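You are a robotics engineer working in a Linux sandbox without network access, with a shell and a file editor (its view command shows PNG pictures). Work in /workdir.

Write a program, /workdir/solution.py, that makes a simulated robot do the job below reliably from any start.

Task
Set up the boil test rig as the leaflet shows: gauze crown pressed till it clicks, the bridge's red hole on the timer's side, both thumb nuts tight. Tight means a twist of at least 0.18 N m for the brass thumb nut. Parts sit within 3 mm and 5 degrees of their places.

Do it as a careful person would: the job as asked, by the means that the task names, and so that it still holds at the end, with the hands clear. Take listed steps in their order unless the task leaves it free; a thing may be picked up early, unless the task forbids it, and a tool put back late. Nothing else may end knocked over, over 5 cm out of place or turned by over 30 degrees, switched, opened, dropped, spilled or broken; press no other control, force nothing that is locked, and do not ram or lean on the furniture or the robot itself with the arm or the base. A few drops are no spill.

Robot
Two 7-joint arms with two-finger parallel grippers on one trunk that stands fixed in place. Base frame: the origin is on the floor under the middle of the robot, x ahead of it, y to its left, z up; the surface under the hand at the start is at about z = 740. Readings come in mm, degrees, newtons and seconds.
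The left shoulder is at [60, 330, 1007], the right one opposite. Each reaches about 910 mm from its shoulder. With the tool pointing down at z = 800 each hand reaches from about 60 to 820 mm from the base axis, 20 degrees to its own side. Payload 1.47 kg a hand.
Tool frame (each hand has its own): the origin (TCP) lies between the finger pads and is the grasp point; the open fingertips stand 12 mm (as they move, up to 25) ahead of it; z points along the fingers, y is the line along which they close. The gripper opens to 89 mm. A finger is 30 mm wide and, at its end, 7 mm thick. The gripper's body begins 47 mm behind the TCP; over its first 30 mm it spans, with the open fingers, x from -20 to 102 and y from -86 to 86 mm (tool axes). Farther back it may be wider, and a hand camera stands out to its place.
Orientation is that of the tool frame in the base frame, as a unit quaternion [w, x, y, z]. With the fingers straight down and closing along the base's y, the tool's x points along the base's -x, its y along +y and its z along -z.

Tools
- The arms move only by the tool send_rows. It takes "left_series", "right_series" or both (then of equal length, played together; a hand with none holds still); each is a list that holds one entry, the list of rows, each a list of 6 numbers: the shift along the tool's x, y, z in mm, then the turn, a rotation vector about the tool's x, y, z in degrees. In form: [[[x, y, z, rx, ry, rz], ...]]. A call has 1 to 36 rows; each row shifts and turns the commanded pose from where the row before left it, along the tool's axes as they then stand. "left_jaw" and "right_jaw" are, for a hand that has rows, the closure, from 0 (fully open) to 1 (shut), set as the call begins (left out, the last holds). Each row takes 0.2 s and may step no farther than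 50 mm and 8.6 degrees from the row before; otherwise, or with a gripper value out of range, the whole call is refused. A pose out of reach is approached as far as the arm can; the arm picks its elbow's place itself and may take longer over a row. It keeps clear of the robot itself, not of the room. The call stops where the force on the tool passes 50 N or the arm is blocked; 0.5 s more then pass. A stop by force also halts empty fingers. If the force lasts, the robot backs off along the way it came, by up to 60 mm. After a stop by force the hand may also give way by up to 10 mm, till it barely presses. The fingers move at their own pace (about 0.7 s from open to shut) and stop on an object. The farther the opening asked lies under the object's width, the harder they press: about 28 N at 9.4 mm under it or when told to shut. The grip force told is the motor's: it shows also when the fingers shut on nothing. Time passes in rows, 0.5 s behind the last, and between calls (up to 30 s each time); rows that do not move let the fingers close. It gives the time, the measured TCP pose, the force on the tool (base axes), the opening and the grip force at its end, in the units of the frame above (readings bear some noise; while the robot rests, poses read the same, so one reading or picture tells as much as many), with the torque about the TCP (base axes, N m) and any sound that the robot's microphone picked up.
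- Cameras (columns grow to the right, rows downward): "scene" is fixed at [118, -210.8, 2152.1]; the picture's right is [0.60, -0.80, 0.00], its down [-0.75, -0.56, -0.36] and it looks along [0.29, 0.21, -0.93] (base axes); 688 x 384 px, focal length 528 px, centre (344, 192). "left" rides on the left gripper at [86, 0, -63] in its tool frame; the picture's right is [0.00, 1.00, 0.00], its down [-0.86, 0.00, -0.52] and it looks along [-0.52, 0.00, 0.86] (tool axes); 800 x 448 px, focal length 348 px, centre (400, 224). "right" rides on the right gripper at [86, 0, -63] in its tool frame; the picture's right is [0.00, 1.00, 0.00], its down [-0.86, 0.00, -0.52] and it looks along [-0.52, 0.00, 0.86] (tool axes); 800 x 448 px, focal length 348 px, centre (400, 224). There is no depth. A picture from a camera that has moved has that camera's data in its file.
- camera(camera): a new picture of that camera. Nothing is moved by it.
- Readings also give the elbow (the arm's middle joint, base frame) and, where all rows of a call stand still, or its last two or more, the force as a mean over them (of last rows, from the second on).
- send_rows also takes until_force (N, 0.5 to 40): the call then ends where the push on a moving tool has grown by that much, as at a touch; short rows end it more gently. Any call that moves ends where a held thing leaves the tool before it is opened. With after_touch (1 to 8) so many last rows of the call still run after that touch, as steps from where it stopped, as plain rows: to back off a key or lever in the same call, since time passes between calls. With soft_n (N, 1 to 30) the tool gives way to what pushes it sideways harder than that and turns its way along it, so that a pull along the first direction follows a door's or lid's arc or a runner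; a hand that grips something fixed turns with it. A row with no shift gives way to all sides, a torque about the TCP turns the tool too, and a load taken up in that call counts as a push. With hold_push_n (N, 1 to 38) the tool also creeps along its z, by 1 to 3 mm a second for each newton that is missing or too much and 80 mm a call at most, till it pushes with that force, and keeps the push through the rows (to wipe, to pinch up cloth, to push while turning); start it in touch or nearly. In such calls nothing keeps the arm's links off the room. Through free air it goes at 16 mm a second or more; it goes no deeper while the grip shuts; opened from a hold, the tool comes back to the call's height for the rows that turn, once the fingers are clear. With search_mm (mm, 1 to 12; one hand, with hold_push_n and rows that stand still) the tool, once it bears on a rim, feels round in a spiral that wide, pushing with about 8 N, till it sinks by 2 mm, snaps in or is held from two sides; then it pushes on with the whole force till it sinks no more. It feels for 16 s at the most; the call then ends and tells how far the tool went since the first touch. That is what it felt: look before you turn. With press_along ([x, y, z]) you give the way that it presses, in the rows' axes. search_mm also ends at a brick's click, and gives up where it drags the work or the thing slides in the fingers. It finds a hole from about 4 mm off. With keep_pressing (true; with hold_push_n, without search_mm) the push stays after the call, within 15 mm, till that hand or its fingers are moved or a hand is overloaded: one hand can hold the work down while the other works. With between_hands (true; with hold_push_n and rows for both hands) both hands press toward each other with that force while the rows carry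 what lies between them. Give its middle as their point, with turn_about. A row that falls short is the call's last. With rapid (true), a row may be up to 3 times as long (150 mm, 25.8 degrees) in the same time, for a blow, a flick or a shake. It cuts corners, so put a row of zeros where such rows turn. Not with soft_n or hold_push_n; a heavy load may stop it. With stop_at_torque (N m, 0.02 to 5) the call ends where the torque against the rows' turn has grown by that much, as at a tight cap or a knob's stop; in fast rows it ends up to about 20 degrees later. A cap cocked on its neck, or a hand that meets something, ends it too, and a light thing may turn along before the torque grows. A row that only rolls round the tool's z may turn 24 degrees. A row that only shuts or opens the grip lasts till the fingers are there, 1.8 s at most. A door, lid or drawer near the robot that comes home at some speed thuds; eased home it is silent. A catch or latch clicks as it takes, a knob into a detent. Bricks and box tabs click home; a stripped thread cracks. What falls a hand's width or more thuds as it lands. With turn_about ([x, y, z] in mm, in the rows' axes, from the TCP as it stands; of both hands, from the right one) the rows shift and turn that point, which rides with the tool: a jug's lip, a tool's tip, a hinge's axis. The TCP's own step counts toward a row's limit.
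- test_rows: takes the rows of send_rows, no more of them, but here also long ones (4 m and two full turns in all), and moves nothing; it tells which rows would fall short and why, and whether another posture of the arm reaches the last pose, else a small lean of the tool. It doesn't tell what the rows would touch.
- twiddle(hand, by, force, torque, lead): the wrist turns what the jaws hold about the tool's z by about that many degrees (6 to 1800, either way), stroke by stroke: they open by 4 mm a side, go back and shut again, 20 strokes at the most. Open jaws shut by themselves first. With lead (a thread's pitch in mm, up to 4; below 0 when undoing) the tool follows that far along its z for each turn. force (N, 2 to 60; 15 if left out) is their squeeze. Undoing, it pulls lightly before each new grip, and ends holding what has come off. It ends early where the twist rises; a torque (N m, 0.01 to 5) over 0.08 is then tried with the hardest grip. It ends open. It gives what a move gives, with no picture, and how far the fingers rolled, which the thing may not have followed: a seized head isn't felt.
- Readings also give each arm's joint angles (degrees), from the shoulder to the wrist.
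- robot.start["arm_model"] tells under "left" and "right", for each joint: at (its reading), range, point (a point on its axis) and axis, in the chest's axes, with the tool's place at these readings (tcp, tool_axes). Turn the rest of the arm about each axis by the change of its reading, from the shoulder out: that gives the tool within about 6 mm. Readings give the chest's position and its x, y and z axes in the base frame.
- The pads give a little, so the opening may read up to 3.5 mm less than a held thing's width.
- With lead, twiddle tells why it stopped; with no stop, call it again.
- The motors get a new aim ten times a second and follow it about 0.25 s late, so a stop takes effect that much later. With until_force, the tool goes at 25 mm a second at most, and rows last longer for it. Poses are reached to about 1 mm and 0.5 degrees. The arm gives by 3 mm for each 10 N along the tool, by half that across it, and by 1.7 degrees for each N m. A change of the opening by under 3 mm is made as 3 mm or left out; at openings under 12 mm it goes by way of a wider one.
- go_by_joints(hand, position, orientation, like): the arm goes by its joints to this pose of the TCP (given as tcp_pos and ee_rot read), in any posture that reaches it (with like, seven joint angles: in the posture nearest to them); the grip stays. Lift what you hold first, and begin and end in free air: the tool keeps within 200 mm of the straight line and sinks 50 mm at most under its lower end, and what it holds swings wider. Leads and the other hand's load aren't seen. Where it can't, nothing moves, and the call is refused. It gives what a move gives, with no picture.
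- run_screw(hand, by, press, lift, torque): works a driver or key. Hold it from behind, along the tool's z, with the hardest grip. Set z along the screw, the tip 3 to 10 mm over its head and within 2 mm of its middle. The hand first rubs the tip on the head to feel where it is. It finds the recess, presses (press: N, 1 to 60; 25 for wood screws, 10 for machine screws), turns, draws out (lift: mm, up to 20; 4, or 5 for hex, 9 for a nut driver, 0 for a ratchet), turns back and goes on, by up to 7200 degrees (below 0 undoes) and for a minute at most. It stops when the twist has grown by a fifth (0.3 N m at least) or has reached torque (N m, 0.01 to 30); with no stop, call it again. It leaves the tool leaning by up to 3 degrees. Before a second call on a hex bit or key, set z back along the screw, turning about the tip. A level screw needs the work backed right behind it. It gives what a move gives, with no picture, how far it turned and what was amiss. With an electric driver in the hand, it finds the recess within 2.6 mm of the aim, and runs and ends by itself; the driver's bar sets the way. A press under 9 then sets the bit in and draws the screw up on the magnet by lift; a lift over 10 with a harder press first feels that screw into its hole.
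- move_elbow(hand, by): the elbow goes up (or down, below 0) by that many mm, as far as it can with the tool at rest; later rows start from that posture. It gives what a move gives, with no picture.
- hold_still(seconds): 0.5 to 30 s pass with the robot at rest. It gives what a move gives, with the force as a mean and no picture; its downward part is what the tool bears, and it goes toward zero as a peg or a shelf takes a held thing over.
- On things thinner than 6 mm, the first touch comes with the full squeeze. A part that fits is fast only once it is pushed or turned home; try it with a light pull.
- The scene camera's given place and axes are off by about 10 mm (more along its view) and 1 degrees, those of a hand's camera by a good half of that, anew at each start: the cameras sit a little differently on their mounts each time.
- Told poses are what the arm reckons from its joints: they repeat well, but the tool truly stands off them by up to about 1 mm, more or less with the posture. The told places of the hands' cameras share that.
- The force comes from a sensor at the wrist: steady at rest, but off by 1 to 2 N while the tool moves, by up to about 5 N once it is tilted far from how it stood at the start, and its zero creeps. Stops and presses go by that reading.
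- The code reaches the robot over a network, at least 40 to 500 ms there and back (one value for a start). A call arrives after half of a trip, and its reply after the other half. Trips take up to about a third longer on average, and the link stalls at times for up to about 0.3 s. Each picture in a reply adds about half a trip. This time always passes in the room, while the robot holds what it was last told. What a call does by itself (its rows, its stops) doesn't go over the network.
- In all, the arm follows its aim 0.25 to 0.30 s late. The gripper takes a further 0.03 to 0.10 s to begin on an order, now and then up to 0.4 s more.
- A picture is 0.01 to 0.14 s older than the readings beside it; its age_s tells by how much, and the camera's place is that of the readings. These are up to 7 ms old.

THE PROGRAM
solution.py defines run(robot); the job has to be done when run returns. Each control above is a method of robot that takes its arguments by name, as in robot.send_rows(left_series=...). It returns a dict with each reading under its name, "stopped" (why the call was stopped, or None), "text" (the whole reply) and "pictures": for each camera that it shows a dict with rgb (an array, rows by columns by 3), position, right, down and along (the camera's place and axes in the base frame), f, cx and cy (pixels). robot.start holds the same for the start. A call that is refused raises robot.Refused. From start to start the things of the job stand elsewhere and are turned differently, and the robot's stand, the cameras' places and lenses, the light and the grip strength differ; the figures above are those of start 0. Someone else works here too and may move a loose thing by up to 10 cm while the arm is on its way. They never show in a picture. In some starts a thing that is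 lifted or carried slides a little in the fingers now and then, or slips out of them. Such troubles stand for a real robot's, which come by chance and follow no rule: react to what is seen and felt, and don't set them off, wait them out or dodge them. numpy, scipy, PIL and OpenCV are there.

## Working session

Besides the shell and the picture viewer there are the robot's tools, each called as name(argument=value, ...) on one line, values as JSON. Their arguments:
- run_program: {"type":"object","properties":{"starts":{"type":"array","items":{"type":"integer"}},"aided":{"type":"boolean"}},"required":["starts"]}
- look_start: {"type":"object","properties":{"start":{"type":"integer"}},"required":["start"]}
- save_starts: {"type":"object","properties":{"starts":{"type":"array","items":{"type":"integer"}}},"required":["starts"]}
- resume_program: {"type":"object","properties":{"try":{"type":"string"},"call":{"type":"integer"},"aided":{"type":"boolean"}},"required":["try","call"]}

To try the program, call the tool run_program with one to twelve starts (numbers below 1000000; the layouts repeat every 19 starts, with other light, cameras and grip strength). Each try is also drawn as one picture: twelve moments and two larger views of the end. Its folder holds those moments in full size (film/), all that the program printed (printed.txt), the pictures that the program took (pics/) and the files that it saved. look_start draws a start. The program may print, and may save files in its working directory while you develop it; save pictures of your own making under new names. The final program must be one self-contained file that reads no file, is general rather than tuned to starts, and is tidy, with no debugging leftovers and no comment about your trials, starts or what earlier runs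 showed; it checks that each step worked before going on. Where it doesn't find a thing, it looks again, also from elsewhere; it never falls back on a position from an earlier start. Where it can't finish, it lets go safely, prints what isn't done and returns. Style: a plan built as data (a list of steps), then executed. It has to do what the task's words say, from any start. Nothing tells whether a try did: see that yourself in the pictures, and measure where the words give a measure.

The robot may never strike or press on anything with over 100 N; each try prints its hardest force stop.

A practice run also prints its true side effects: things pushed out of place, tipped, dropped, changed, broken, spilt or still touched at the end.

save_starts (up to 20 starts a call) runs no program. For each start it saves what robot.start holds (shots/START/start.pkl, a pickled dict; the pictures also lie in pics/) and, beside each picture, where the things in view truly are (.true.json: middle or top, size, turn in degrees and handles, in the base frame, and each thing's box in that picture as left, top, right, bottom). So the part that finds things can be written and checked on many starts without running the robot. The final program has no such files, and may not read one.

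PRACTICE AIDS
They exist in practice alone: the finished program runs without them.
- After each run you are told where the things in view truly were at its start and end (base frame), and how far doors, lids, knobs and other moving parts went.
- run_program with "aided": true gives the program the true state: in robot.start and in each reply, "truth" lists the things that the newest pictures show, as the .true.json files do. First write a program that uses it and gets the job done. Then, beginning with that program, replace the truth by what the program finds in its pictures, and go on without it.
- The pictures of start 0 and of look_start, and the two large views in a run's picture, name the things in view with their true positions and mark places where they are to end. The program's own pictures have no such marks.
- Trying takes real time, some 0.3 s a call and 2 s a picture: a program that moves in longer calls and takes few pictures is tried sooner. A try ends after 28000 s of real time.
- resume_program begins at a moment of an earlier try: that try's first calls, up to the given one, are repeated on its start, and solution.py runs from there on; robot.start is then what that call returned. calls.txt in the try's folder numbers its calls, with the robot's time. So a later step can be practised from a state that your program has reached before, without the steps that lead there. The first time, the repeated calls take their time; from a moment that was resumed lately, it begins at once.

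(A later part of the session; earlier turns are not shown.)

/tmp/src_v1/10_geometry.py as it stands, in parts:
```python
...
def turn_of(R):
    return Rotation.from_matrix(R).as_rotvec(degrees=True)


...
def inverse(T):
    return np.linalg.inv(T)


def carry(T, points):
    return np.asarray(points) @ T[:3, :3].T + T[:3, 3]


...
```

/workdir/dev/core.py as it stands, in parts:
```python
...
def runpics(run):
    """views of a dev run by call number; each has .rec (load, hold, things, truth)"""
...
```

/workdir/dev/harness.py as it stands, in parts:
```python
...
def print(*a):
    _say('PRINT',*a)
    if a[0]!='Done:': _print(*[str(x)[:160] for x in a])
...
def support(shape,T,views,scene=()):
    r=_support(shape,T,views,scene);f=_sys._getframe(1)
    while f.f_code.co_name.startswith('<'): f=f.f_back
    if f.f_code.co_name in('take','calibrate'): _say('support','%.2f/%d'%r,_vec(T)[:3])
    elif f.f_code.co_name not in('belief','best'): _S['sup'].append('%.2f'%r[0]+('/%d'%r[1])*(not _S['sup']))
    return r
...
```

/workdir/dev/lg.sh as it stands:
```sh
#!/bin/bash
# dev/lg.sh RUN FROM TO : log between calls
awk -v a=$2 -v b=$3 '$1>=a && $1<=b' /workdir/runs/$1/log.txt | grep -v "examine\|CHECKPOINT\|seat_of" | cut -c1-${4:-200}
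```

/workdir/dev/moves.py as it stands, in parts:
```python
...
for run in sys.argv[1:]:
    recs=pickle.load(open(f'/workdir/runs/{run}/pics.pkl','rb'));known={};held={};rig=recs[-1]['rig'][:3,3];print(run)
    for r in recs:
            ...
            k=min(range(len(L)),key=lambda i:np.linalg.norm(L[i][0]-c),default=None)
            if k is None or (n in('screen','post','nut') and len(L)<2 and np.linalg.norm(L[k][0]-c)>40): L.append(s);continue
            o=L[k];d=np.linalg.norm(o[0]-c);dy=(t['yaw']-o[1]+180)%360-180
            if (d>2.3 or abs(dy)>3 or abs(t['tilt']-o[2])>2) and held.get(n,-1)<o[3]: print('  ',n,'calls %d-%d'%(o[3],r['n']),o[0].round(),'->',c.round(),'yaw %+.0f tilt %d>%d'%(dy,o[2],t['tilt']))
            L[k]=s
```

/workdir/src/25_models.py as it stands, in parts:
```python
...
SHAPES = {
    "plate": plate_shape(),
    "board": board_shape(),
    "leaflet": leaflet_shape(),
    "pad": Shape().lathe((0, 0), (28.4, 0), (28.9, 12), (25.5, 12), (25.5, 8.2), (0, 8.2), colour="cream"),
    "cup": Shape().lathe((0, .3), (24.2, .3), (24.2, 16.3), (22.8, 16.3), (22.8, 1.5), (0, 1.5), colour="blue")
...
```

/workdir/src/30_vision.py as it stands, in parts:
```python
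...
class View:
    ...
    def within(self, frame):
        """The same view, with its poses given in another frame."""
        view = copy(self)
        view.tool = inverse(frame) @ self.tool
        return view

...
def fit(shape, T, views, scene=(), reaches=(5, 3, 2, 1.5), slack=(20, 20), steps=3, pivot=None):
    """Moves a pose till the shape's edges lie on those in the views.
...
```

View /tmp/a.png

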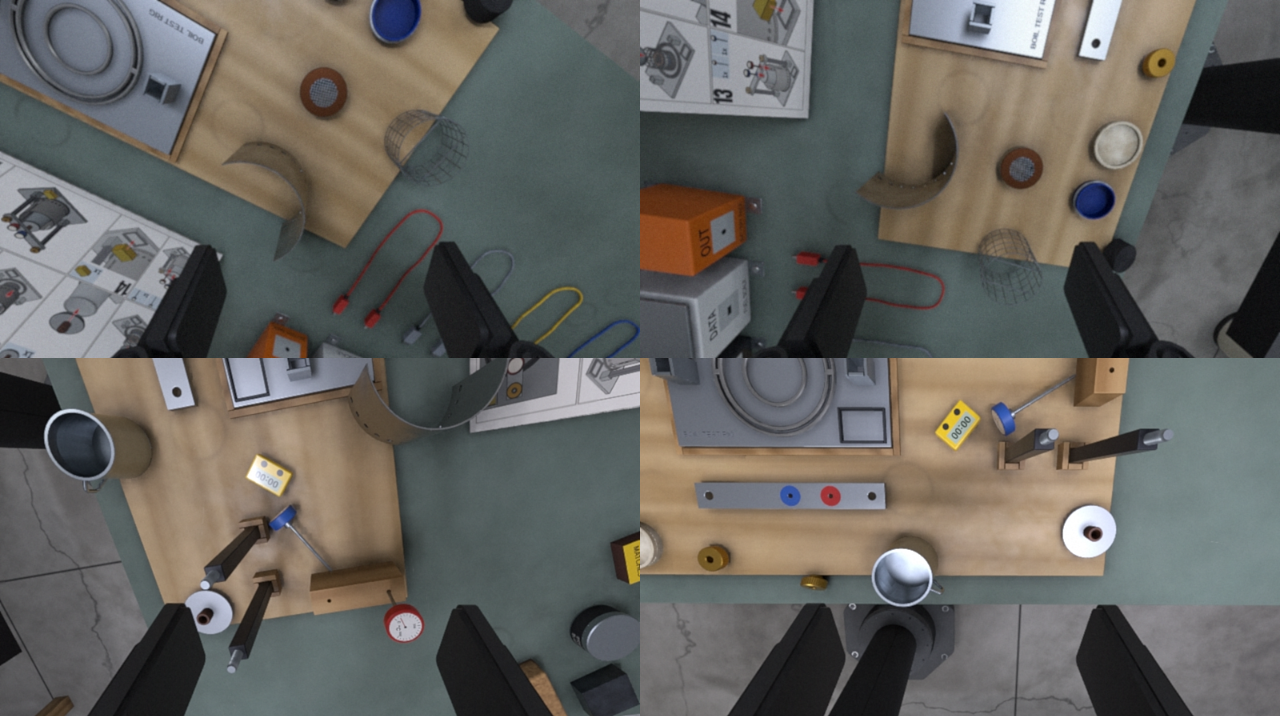

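```bash
cd /workdir; python3 - <<'E'
s=open('/workdir/dev/moves.py').read()
s=s.replace("if k is None or (n in('screen','post','nut') and len(L)<2 and np.linalg.norm(L[k][0]-c)>40): L.append(s);continue","if k is None or (n in('screen','post','nut') and np.linalg.norm(L[k][0]-c)>40): L.append(s);continue")
s=s.replace("print(run)","print(run);out=0").replace("held.get(n,-1)<o[3]: print(","held.get(n,-1)<o[3] and (out:=out+1)<9: print(")
open('/workdir/dev/moves.py','w').write(s)
E
python3 dev/moves.py 014_start10 014_start13 | head -20; dev/lg.sh 014_start0 505 519 170 | head -24; dev/lg.sh 014_start13 500 508 170 | grep "until\|lower" | head
```

```text
014_start10
   blue calls 21-27 [ -29. -281.    7.] -> [ -26. -279.    7.] yaw +0 tilt 90>90
   pad calls 187-189 [-190.  200.   -4.] -> [-143.  172.   -4.] yaw +6 tilt 0>0
014_start13
   pad calls 70-72 [-182.  185.   -4.] -> [-123.  147.   -4.] yaw +0 tilt 0>0
 505 . r until_force=12 p [53.1 -336.2 180. ] F [-0.3 -0.1 -0.1] w 33.5 24.3
 506 < inspect [-1.8 3.8 129.7 148.5 -84.8 18. ] err[-0.9 -0.4 -0.1] t1/1 0.64/145 0.83 0.40 0.48 0.56 0.82
 506 > insert Move(right red c0.7 w34 p-14 lean14/14 seat) 'red thermomete' [1475s/2088s]
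 508 < inspect [-1.8 3.8 129.7 148.5 -84.8 18. ] err[-0.8 -0.8 -1.1] t1/1 0.82/142 0.84 0.42 0.45 0.41 0.83
 509 . r until_force=3.0 p [-1.3 -49.2 205.5] F [-0.3 -1.2 0. ] w 33.5 24.4 stopped in row 34 TOUCH
 509 < lower 25.84 
 511 < inspect [-2. 4.3 129.5 147.7 -84.1 19.8] err[-0.9 -1.1 -1.8] t1/1 0.70/142 0.82 0.25 0.39 0.31 0.25
 512 . r until_force=3.0 p [-1.6 -49.7 200.4] F [0.1 -1.2 0.4] w 33.5 23.9 stopped in row 34 TOUCH
 512 < lower 20.86 
 514 < inspect [-2.3 4.7 129.3 146.8 -83.6 21.7] err[-0.2 -0.6 -0.4] t2/1 0.73/144 0.82 0.25 0.48 0.41 0.82
 515 . r until_force=3.0 p [-4.1 -51.6 189.1] F [0.2 -0.1 0.2] w 33.5 24.4
 516 . r until_force=3.0 p [-3.5 -52.9 181. ] F [-0.4 -0.3 1.3] w 33.5 24.4 stopped in row 4 TOUCH
 516 < lower 1.65 
 517 . r right_jaw=0.47 p [-3.5 -52.9 180.9] F [-0.2 -0.4 0.7] w 47.6 0.0
 500 . r until_force=3.0 p [-0.7 -69.5 186.5] F [1.3 0.9 -1.3] w 34.1 23.6 stopped in row 35 TOUCH
 500 < lower 23.38 
 503 . r until_force=3.0 p [-0.7 -69.1 170.4] F [1.4 -0.1 -0.7] w 34.1 23.6
 504 . r until_force=3.0 p [-0.2 -68.9 165.2] F [0.8 -0.4 0.3] w 34.1 23.8 stopped in row 4 TOUCH
 504 < lower 2.33 
```

```bash
cd /workdir; cat > /tmp/t.py <<'E'
exec(open('/workdir/dev/core.py').read())
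import sys
for run in ('014_start0','014_start13'):
  d=runpics(run)
  for r in d.recs:
    if r['load'] not in ('screen','post','red','blue','bridge','stand'): continue
    v=d[r['n']];sh=SHAPES[r['load']];H=r['hold'];views=[v.within(v.tool)]
    me=min((t for t in r['things'] if t[0]==r['load'] and t[2]),key=lambda t:0)
    scene=[(SHAPES[n],inverse(v.tool)@T) for n,T,l in r['things'] if not(n==r['load'] and l)]
    a=fit(sh,H,views,scene,(4,3,2,1.5),(.7,.2,.2,.4,.5,.7),pivot=18*Z)
    b=fit(sh,H,views,scene,(8,5,3,2,1.5),(2,.5,2,2,3,3),pivot=18*Z)
    def dd(T): 
        D=T@inverse(H);return np.r_[carry(D,18*Z)-18*Z,turn_of(D[:3,:3])].round(1)
    if r['load']=='screen' or support(sh,b,views,scene)[0]>support(sh,a,views,scene)[0]+.06: print(run[-2:],r['n'],r['load'],*['%.2f'%support(sh,T,views,scene)[0] for T in (H,a,b)],dd(b))
E
OMP_NUM_THREADS=1 python3 /tmp/t.py | head -50
```

```text
t0 252 screen 0.39 0.60 0.61 [ 0.5 -0.1 -0.3 -0.6 -0.1 -0.2]
t0 254 screen 0.69 0.70 0.71 [ 0.1 -0.1 -0.1 -0.1  0.1  0.1]
t0 256 screen 0.19 0.22 0.26 [ 0.8 -0.5 -0.3  0.5 -0.5  0.4]
t0 273 screen 0.22 0.27 0.61 [ 0.1 -0.1 -0.4 -2.2  0.1 -1.2]
t0 275 screen 0.27 0.40 0.70 [-0.5 -0.4  0.1 -2.2  0.4 -1.6]
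t0 278 screen 0.46 0.49 0.52 [ 0.4 -0.4  0.  -0.8 -0.4 -0.5]
t0 281 screen 0.43 0.50 0.48 [ 0.1 -0.  -0.4 -0.5 -0.6 -0.9]
t0 301 screen 0.31 0.61 0.67 [-0.2 -0.2 -0.4 -1.4  0.4 -0. ]
t0 303 screen 0.61 0.66 0.67 [ 0.3 -0.4 -0.5 -0.6  0.4  0.2]
t0 305 screen 0.55 0.61 0.65 [ 1.1 -0.3 -0.5 -0.6  0.2  0.4]
t0 358 post 0.56 0.65 0.72 [-1.3  0.2  0.4  0.2  1.2 -0.3]
t0 462 blue 0.21 0.41 0.62 [ 0.4 -0.5 -1.4  0.3  0.2  0.1]
t0 480 blue 0.26 0.41 0.50 [ 2.2  0.5 -2.9  0.1 -2.1 -0.3]
13 272 screen 0.26 0.51 0.54 [ 1.1 -0.  -0.1  0.1 -0.3 -0.4]
13 274 screen 0.50 0.51 0.53 [ 0.4 -0.1  0.1 -0.  -0.2  0.1]
13 276 screen 0.44 0.47 0.46 [ 0.8 -0.1 -0.4  0.2 -0.1  0.2]
13 296 screen 0.30 0.48 0.51 [ 1.   0.3 -0.   0.7 -0.1 -1.1]
13 298 screen 0.51 0.52 0.52 [ 0.2  0.1 -0.4  0.2  0.2 -0. ]
13 300 screen 0.46 0.54 0.51 [ 1.3  0.3 -0.8  0.3  0.2 -0.6]
13 324 post 0.61 0.69 0.77 [-1.1  0.1  1.1 -0.2 -0.1  0.1]
13 375 post 0.64 0.68 0.74 [-0.1 -0.   0.1  0.  -0.7  0.6]
13 497 red 0.27 0.27 0.36 [ 0.7 -0.1 -0.1  0.3  1.3 -0.6]
13 499 red 0.21 0.41 0.59 [ 0.4 -0.2  0.2  0.6  3.9 -0.9]
```

```bash
cd /workdir; wc src/*.py; cat src/40_arm.py src/50_bench.py
```

```text
  129   586  4176 src/10_geometry.py
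  143   918  6850 src/20_shapes.py
  160  1089  7505 src/25_models.py
  185  1249  9922 src/30_vision.py
  141  1042  8300 src/35_search.py
  134   811  6767 src/40_arm.py
  132   989  7119 src/45_grips.py
  226  1393 11730 src/50_bench.py
  343  2269 18098 src/60_job.py
   18    53   562 src/90_run.py
 1611 10399 81029 total


# ---------------------------------------------------------------- arms

DOWN = np.diag([-1.0, 1.0, -1.0])    # fingers straight down, the camera on the robot's side
OPEN, LENS, GAZE = 88.9, np.array([86.0, 0, -63]), unit(np.array([-.52, 0, .86]))
APPROACH = 40.0                      # how far the hand comes and leaves along its fingers
PLATE_HEIGHT = 762.0                 # a first guess, till a hand has touched the plate
JOINT_LIMITS = np.array([(-80, -80, -30, 30, -110, 12, -168), (85, 100, 30, 160, 110, 160, 168)], float)


class Trouble(Exception):
    """A step did not go as planned; it is tried again from what is then seen."""


def facing(yaw, pitch=0.0):
    return spin(Z, yaw) @ spin(Y, -np.asarray(pitch, float)) @ DOWN


def line(A, B, gap):
    """Poses from A to B, without A, no farther apart than a row may step."""
    distance, turn = apart(A, B)
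    count = int(max(distance / gap, turn / 7.5)) + 1
    return [blend(A, B, (k + 1) / count) for k in range(count)]


class Arm:
    """One arm with its hand and camera. Poses are given in the rig's frame."""

    def __init__(self, robot, hand):
        self.robot, self.hand, self.side = robot, hand, 1 if hand == "left" else -1
        self.reply, self.rig = robot.start, shift(PLATE_HEIGHT * Z)
        self.camera = Camera(robot.start["pictures"][hand], self.rig @ self.tool)
        self.load = self.hold = None    # the thing in the hand, and its pose in the tool frame
        model = robot.start["arm_model"][hand]
        chest = pose(np.transpose(robot.start["chest axes"]), robot.start["chest position"])
        self.zero, self.pivots = np.array(model["at"]), carry(chest, model["point"])
        self.axes = unit(np.array(model["axis"]) @ chest[:3, :3].T)
        self.tip = chest @ pose(Rotation.from_matrix(np.transpose(model["tool_axes"])).as_matrix(), model["tcp"])

    def reading(self, name):
        return np.array(self.reply[f"{self.hand}_{name}"])

    @property
    def tool(self):
        R = Rotation.from_quat(np.roll(self.reading("ee_rot"), -1)).as_matrix()
        return inverse(self.rig) @ pose(R, self.reading("tcp_pos"))

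    @property
    def width(self):
        return float(self.reading("grip_width"))

    @property
    def gripping(self):
        return self.reading("grasp_force") > .5 and self.width > 1.5

    def forward(self, joints):
        """Tool poses for rows of joint angles, with a point on each joint's axis and its direction."""
        T, pivots, axes = np.tile(inverse(self.rig), (len(joints), 1, 1)), [], []
        for pivot, axis, angles in zip(self.pivots, self.axes, (joints - self.zero).T):
            pivots.append(T[:, :3, :3] @ pivot + T[:, :3, 3])
            axes.append(T[:, :3, :3] @ axis)
            T = T @ swing(spin(axis, angles), pivot)
        return T @ self.tip, np.stack(pivots, 1), np.stack(axes, 1)

    def solve(self, goals, rounds=14):
        """Joint angles with the elbow up that come closest to the goals, and how far they fall short."""
        reach, turn = (self.rig @ goals)[:, :2, 3] - self.pivots[0, :2], -(self.rig @ goals)[:, :2, 0]
        bearing, yaw = (self.side * np.degrees(np.arctan2(v[:, 1], v[:, 0])) for v in (reach, turn))
        joints = np.tile([0.0, 25, 0, 95, 0, 70, 0], (len(goals), 1))
        joints[:, 0], joints[:, 6] = -bearing, (yaw - bearing) % 360 - 180
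        for _ in range(rounds):
            T, pivots, axes = self.forward(joints)
            twist = Rotation.from_matrix(goals[:, :3, :3] @ T[:, :3, :3].swapaxes(1, 2)).as_rotvec()
            error = np.c_[goals[:, :3, 3] - T[:, :3, 3], 200 * twist]
            J = np.dstack([np.cross(axes, T[:, None, :3, 3] - pivots), 200 * axes])
            J[:, 2] = 0
            J[:, 3] *= (joints[:, 3:4] > JOINT_LIMITS[0, 3]) | ((J[:, 3] * error).sum(1, keepdims=True) > 0)
            step = np.degrees(np.linalg.solve(J @ J.swapaxes(1, 2) + 60 * np.eye(7), J @ error[..., None])[..., 0])
            joints += step / np.maximum(1, np.abs(step).max(1, keepdims=True) / 35)
            joints[:, 6] = (joints[:, 6] + 180) % 360 - 180
            joints[:, :6] = np.clip(joints[:, :6], *JOINT_LIMITS[:, :6])
        return joints, np.linalg.norm(error, axis=1)

    def nearest(self, goal):
        """The goal, drawn towards the shoulder as far as needed for the arm to reach it."""
        inward = unit((carry(inverse(self.rig), self.pivots[1]) - goal[:3, 3]) * (1, 1, 0))
        goals = shift(np.multiply.outer(np.arange(0, 300, 6), inward)) @ goal
        return goals[np.argmax(self.solve(goals, 20)[1] < .5)]

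    def strain(self, goals):
        """A cost of each goal that grows towards the joints' limits and the other arm; infinite out of reach."""
        if not len(goals):
            return np.zeros(0)
        joints, short = self.solve(goals)
        room = np.minimum(joints - JOINT_LIMITS[0], JOINT_LIMITS[1] - joints)
        across = np.maximum(-self.side * (self.rig @ goals)[:, 1, 3], 0)
        costs = 3 * np.exp(-np.abs(room[:, 3:]) / 10).sum(1) + (across / 140) ** 2
        return np.where((short < .5) & (room[:, 6] > 0) & (across < 280), costs, np.inf)

    def send(self, poses, width=None, **options):
        """Sends the tool through poses that are a row apart. Tells why it stopped, if it did."""
        if width is not None:
            options[f"{self.hand}_jaw"] = float(np.clip(1 - width / OPEN, 0, 1))
        for first in range(0, len(poses), 36):
            chain = np.array([self.tool, *poses[first:first + 36]])
            steps = inverse(chain[:-1]) @ chain[1:]
            rows = np.c_[steps[:, :3, 3], turn_of(steps[:, :3, :3])].round(3)
            self.reply = self.robot.send_rows(**{f"{self.hand}_series": [rows.tolist()]}, **options)
            if self.reply["stopped"]:
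                break
        return self.reply["stopped"]

    def move(self, goal, gap=25, **options):
        return self.send(line(self.tool, goal, gap), **options)

    def grip(self, width):
        self.send([self.tool], width)

    def fold(self, goal):
        """Goes by the joints into the posture with the elbow up, from whichever the arm is in."""
        T = self.rig @ goal
        self.reply = self.robot.go_by_joints(
            hand=self.hand, position=T[:3, 3].tolist(), like=self.solve(goal[None], 40)[0][0].tolist(),
            orientation=np.roll(Rotation.from_matrix(T[:3, :3]).as_quat(), 1).tolist())

    def view(self):
        picture = self.robot.camera(camera=self.hand)["pictures"][self.hand]
        return View(picture, self.camera, self.tool, self.width)

    def reframe(self, T, views):
        """Takes a pose as the rig's frame from now on; gives the views in it."""
        self.rig = self.rig @ T
        return [view.within(T) for view in views]


# ---------------------------------------------------------------- the bench: what lies where, and ways over it

LOOSE = ("bridge", "post", "post", "timer", "nut", "nut", "cup", "wick", "crown", "lid", "pad", "blue", "red",
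         "pot", "stand", "screen", "screen")
THERMOMETERS = ("blue", "red")
AREA, WIDE_AREA = ((-300, -470), (180, 470)), ((-400, -580), (240, 580))
SURE = .32    # the belief from which a thing counts as found
# For the left hand; the right one mirrors them. Lookouts: place in the base frame, yaw, pitch.
LOOKOUTS = (((400, 230, 1080), 20, -8), ((480, 80, 1080), 0, -8), ((480, 330, 1080), 0, 0))
PARKING = ((300, 540, 1050), 70, 0)
# Views of the board: point looked at, yaw, pitch.
OVERVIEWS = (((-170, 330), 30, -20), ((20, 300), 30, -10), ((-10, 280), 100, -15), ((-180, 200), 180, -20),
             ((-20, 230), 265, -15))


@dataclass(eq=False)
class Thing:
    name: str
    pose: np.ndarray
    loose: bool = True    # it has yet to go into the rig
    fast: bool = False    # it is clicked or screwed on

    @property
    def shape(self):
        return SHAPES[self.name]

    @property
    def middle(self):
        return middles_of(self.shape, self.pose)


def aimed(point, distance, R):
    """Tool poses from which the camera looks at a point."""
    return pose(R, point - R @ (LENS + distance * GAZE))


class Bench:
    """The robot's knowledge of the things, with the ways to look at them and to move among them."""

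    def __init__(self, robot):
        self.arms = [Arm(robot, "right"), Arm(robot, "left")]
        self.things = []

    def scene(self, *but):
        return [(thing.shape, thing.pose) for thing in self.things if thing not in but]

    def obstacles(self, *but):
        points = np.vstack([np.zeros((0, 3))] + [carry(T, shape.skin) for shape, T in self.scene(*but)])
        points = points[points[:, 2] > ground(points) + .1]
        return thinned(points[np.argsort(-points[:, 2])], 3.5)

    def room(self, arm, tools, width):
        """How far the hand and its load keep from everything else at each tool pose."""
        points = thinned(self.obstacles(arm.load), 8)
        gaps = np.minimum(*clearance(tools, gripper_boxes(width), points, 30.0))
        if arm.load:
            held = tools @ arm.hold
            hull = arm.load.shape.hull @ held[:, :3, :3].swapaxes(1, 2) + held[:, None, :3, 3]
            beside = cKDTree(points).query(hull, distance_upper_bound=30)[0]
            gaps = np.minimum(gaps, np.minimum(beside, hull[..., 2] - ground(hull)).min(1))
        return gaps

    def station(self, arm, place, yaw, pitch):
        return inverse(arm.rig) @ pose(facing(arm.side * yaw, pitch), np.multiply(place, (1, arm.side, 1)))

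    def park(self, arm):
        goal = self.station(arm, *PARKING)
        if apart(arm.tool, goal)[0] > 10:
            self.swing_to(arm, goal)

    def travel(self, arm, goal, width=None):
        """Takes a hand to a pose, with the other one out of its way."""
        self.park(self.arms[arm is self.arms[0]])
        self.swing_to(arm, goal, width)

    def swing_to(self, arm, goal, width=None):
        """Up as far as needed, over by evenly turning joints, and down."""
        start, ways, widest = arm.tool, [], max(arm.width, width or 0)
        for height in np.arange(min(start[2, 3], goal[2, 3]), max(start[2, 3], goal[2, 3], 360) + 1, 20):
            ends = np.array([arm.nearest(shift(max(height - T[2, 3], 0) * Z) @ T) for T in (start, goal)])
            joints, short = arm.solve(ends, 30)
            if short.max() < 2:
                ways.append((self.room(arm, arm.forward(np.linspace(*joints, 40))[0], widest).min(), joints))
                if ways[-1][0] > 20:
                    break
        if not ways:
            raise Trouble(f"the {arm.hand} arm does not reach that far")
        joints = max(ways, key=lambda way: way[0])[1]
        dense = arm.forward(np.linspace(*joints, 11))[0]
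        rows = int(10 * (np.array([apart(*pair) for pair in zip(dense, dense[1:])]) / (42, 7)).max()) + 2
        over = arm.forward(np.linspace(*joints, rows))[0]
        path = line(start, over[0], 30) + [over[0]] if apart(start, over[0])[0] > 3 else []
        path += list(over[1:])
        path += [over[-1]] + line(over[-1], goal, 30) if apart(over[-1], goal)[0] > 3 else [goal]
        stopped = arm.send(path, width)
        if stopped or max(apart(arm.tool, goal)) > 6:
            raise Trouble(stopped or f"the {arm.hand} hand did not get where it was sent")

    def glance(self, arm, tool):
        """A view from a pose, or from as near to it as the arm reaches."""
        self.travel(arm, arm.nearest(tool), OPEN)
        return arm.view()

    def find_plate(self, arm):
        """Moves an arm's idea of the rig's frame to where its camera sees the plate."""
        spots = spots_in((450, -250, 0), (850, 250, 1), 10) * (1, 1, 0) + PLATE_HEIGHT * Z
        poses = pose(spin(Z, np.arange(-24, 25, 6))[:, None], spots).reshape(-1, 4, 4)
        for lookout in LOOKOUTS:
            view = self.glance(arm, self.station(arm, *lookout))
            T, belief = Search("plate", [view]).best([inverse(arm.rig) @ poses], False)
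            if belief > .25:
                return arm.reframe(pose(spin(Z, turn_of(T[:3, :3])[2]), T[:3, 3] * (1, 1, 0)), [view])
        raise Trouble("the base plate is not to be seen")

    def calibrate(self, arm):
        """Learns the camera's mount and the plate's pose from views all round it and one light touch."""
        plate, views = SHAPES["plate"], self.find_plate(arm)
        board = spots_in((*BOARD[0], BOARD_Z - 1), (*BOARD[1], BOARD_Z + 1))
        board = board[views[0].sees(board, ()) & (ground(board) == BOARD_Z)]
        arm.camera.wood = np.median(sample(views[0].rgb, views[0].project(board)[0]), 0)
        views += [self.glance(arm, pose(facing(arm.side * yaw), 190 * Z)) for yaw in (0, 85, 170, 255)]
        sightings = [Search("plate", [view]).near(np.eye(4), False)[0] for view in views]
        views = arm.reframe(calibrate(views, sightings), views)
        views += [self.glance(arm, pose(facing(arm.side * yaw), 85 * Z)) for yaw in (255, 170, 0, 85)]
        over = pose(facing(arm.side * 90), (FRAME_AT[0], -arm.side * FRAME_AT[1], 45))
        self.travel(arm, shift(45 * Z) @ over, 0)
        arm.move(over)
        if not arm.move(shift(-35 * Z) @ over, 3, until_force=3):
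            raise Trouble("the plate is not where it was seen")
        height = carry(arm.tool, [(x, 0, finger_reach(0)) for x in (-11, 11)])[:, 2].min()
        arm.move(shift(45 * Z) @ over)
        for reaches, face in (((8, 5, 3, 2), height), ((3, 2, 1.5), 0)):
            sightings = [fit(plate, np.eye(4), [view], (), reaches, (4, .6)) for view in views]
            views = arm.reframe(calibrate(views, sightings, face), views)
        if support(plate, np.eye(4), views)[0] < .3:
            raise Trouble("the camera does not show the plate clearly")
        return views[:5]

    def overview(self, arm):
        return [self.glance(arm, aimed((x, arm.side * y, BOARD_Z), 350, facing(arm.side * yaw, pitch)))
                for (x, y), yaw, pitch in OVERVIEWS]

    def unfold(self):
        for arm in self.arms:
            arm.fold(self.station(arm, *LOOKOUTS[0]))

    def survey(self):
        """Finds the rig, the leaflet and all the parts."""
        high, views, self.things = [], [], []
        for arm in self.arms:
            high += self.calibrate(arm)
            views += self.overview(arm)
        self.things = [Thing("plate", np.eye(4), False), Thing("board", np.eye(4), False)]
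        feet = spots_in((100, -120, BENCH_Z - 1), (260, 120, BENCH_Z + 1))
        cards = pose(spin(Z, np.arange(-30, 31, 2))[:, None] @ spin(Y, 30), feet).reshape(-1, 4, 4)
        self.things.append(Thing("leaflet", Search("leaflet", high, self.scene()).best([cards], False)[0], False))
        doubted = []
        for name in LOOSE:
            tilts = RESTS[name][0] if name in (*THERMOMETERS, "screen") else (0,)
            T, belief = Search(name, views, self.scene()).best(guesses(name, spots_in(*AREA), tilts))
            self.things.append(Thing(name, T))
            doubted += self.things[-1:] * bool(belief < SURE)
        for thing in doubted:
            self.locate(thing)
        return True

    def review(self):
        """Looks over the whole board again, and for each loose thing that is not where it was."""
        views = [view for arm in self.arms for view in self.overview(arm)]
        for thing in self.things:
            if thing.loose and Search(thing.name, views, self.scene(thing)).near(thing.pose)[1] < SURE:
                self.locate(thing)

    def look_round(self, arm, thing, count, distances=(150, 200, 260)):
        """Views of a thing from different sides, where little hides it; the hand stays higher than it."""
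        R = facing(*np.array(list(product(range(0, 360, 20), (-20, -5, 12, 28)))).T)
        tools = np.vstack([aimed(thing.middle, distance + thing.shape.radius, R) for distance in distances])
        costs = arm.strain(tools) / 2 + np.repeat(distances, len(R)) / 110
        points = carry(thing.pose, thing.shape.hull[:24])
        usable = np.isfinite(costs) & (tools[:, 2, 3] > points[:, 2].max() + 30)
        if not usable.any():
            return []
        tools, costs = tools[usable], costs[usable] + np.where(self.room(arm, tools[usable], OPEN) > 22, 0, np.inf)
        eyes = tools[:, :3, :3] @ LENS + tools[:, :3, 3]
        near = [(shape, inverse(T)) for shape, T in self.scene(thing)
                if np.linalg.norm(middles_of(shape, T) - thing.middle) < shape.radius + 120]
        for k in np.flatnonzero(np.isfinite(costs)):
            costs[k] += 4 * np.any([shape.hides(carry(back, points), carry(back, eyes[k])) for shape, back in near], 0).mean()
        views = []
        while len(views) < count and np.isfinite(costs).any():
            k = np.argmin(costs + angle(tools[:, :3, 0], arm.tool[:3, 0]) / 200)
            views.append(self.glance(arm, tools[k]))
            costs += 4 * np.exp(-(angle(eyes - thing.middle, eyes[k] - thing.middle) / 30) ** 2)
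        return views

    def arm_for(self, thing):
        return self.arms[int(thing.middle[1] + self.arms[0].rig[1, 3] > 0)]

    def examine(self, thing, views):
        """The best pose close to where a thing is thought to be, and the belief in it."""
        if not views:
            return thing.pose, 0
        search, middle = Search(thing.name, views, self.scene(thing)), thing.middle[:2]
        resting = guesses(thing.name, spots_in(middle - 20, middle + 20, 5), RESTS[thing.name][0])
        return max(search.near(thing.pose), search.best(resting, gap=5), key=lambda pair: pair[1])

    def locate(self, thing):
        """Takes a close look at a loose thing; if it is gone, looks around there and then all over."""
        home, views, spots = thing.middle[:2], [], spots_in(*WIDE_AREA)
        for reach in (0, 150, 250, 1000, 1000):
            if reach == 150:
                views += self.look_round(self.arm_for(thing), thing, 3, (290, 340))
            elif reach == 250:
                views += [view for arm in self.arms for view in self.overview(arm)]
            if reach:
                around = spots[np.linalg.norm(spots - home, axis=1) < reach]
                thing.pose = Search(thing.name, views, self.scene(thing)).best(guesses(thing.name, around, RESTS[thing.name][0]))[0]
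            close = self.look_round(self.arm_for(thing), thing, 3)
            T, belief = self.examine(thing, close)
            if belief > SURE:
                thing.pose = T
                return True
            views += close
        return False
```

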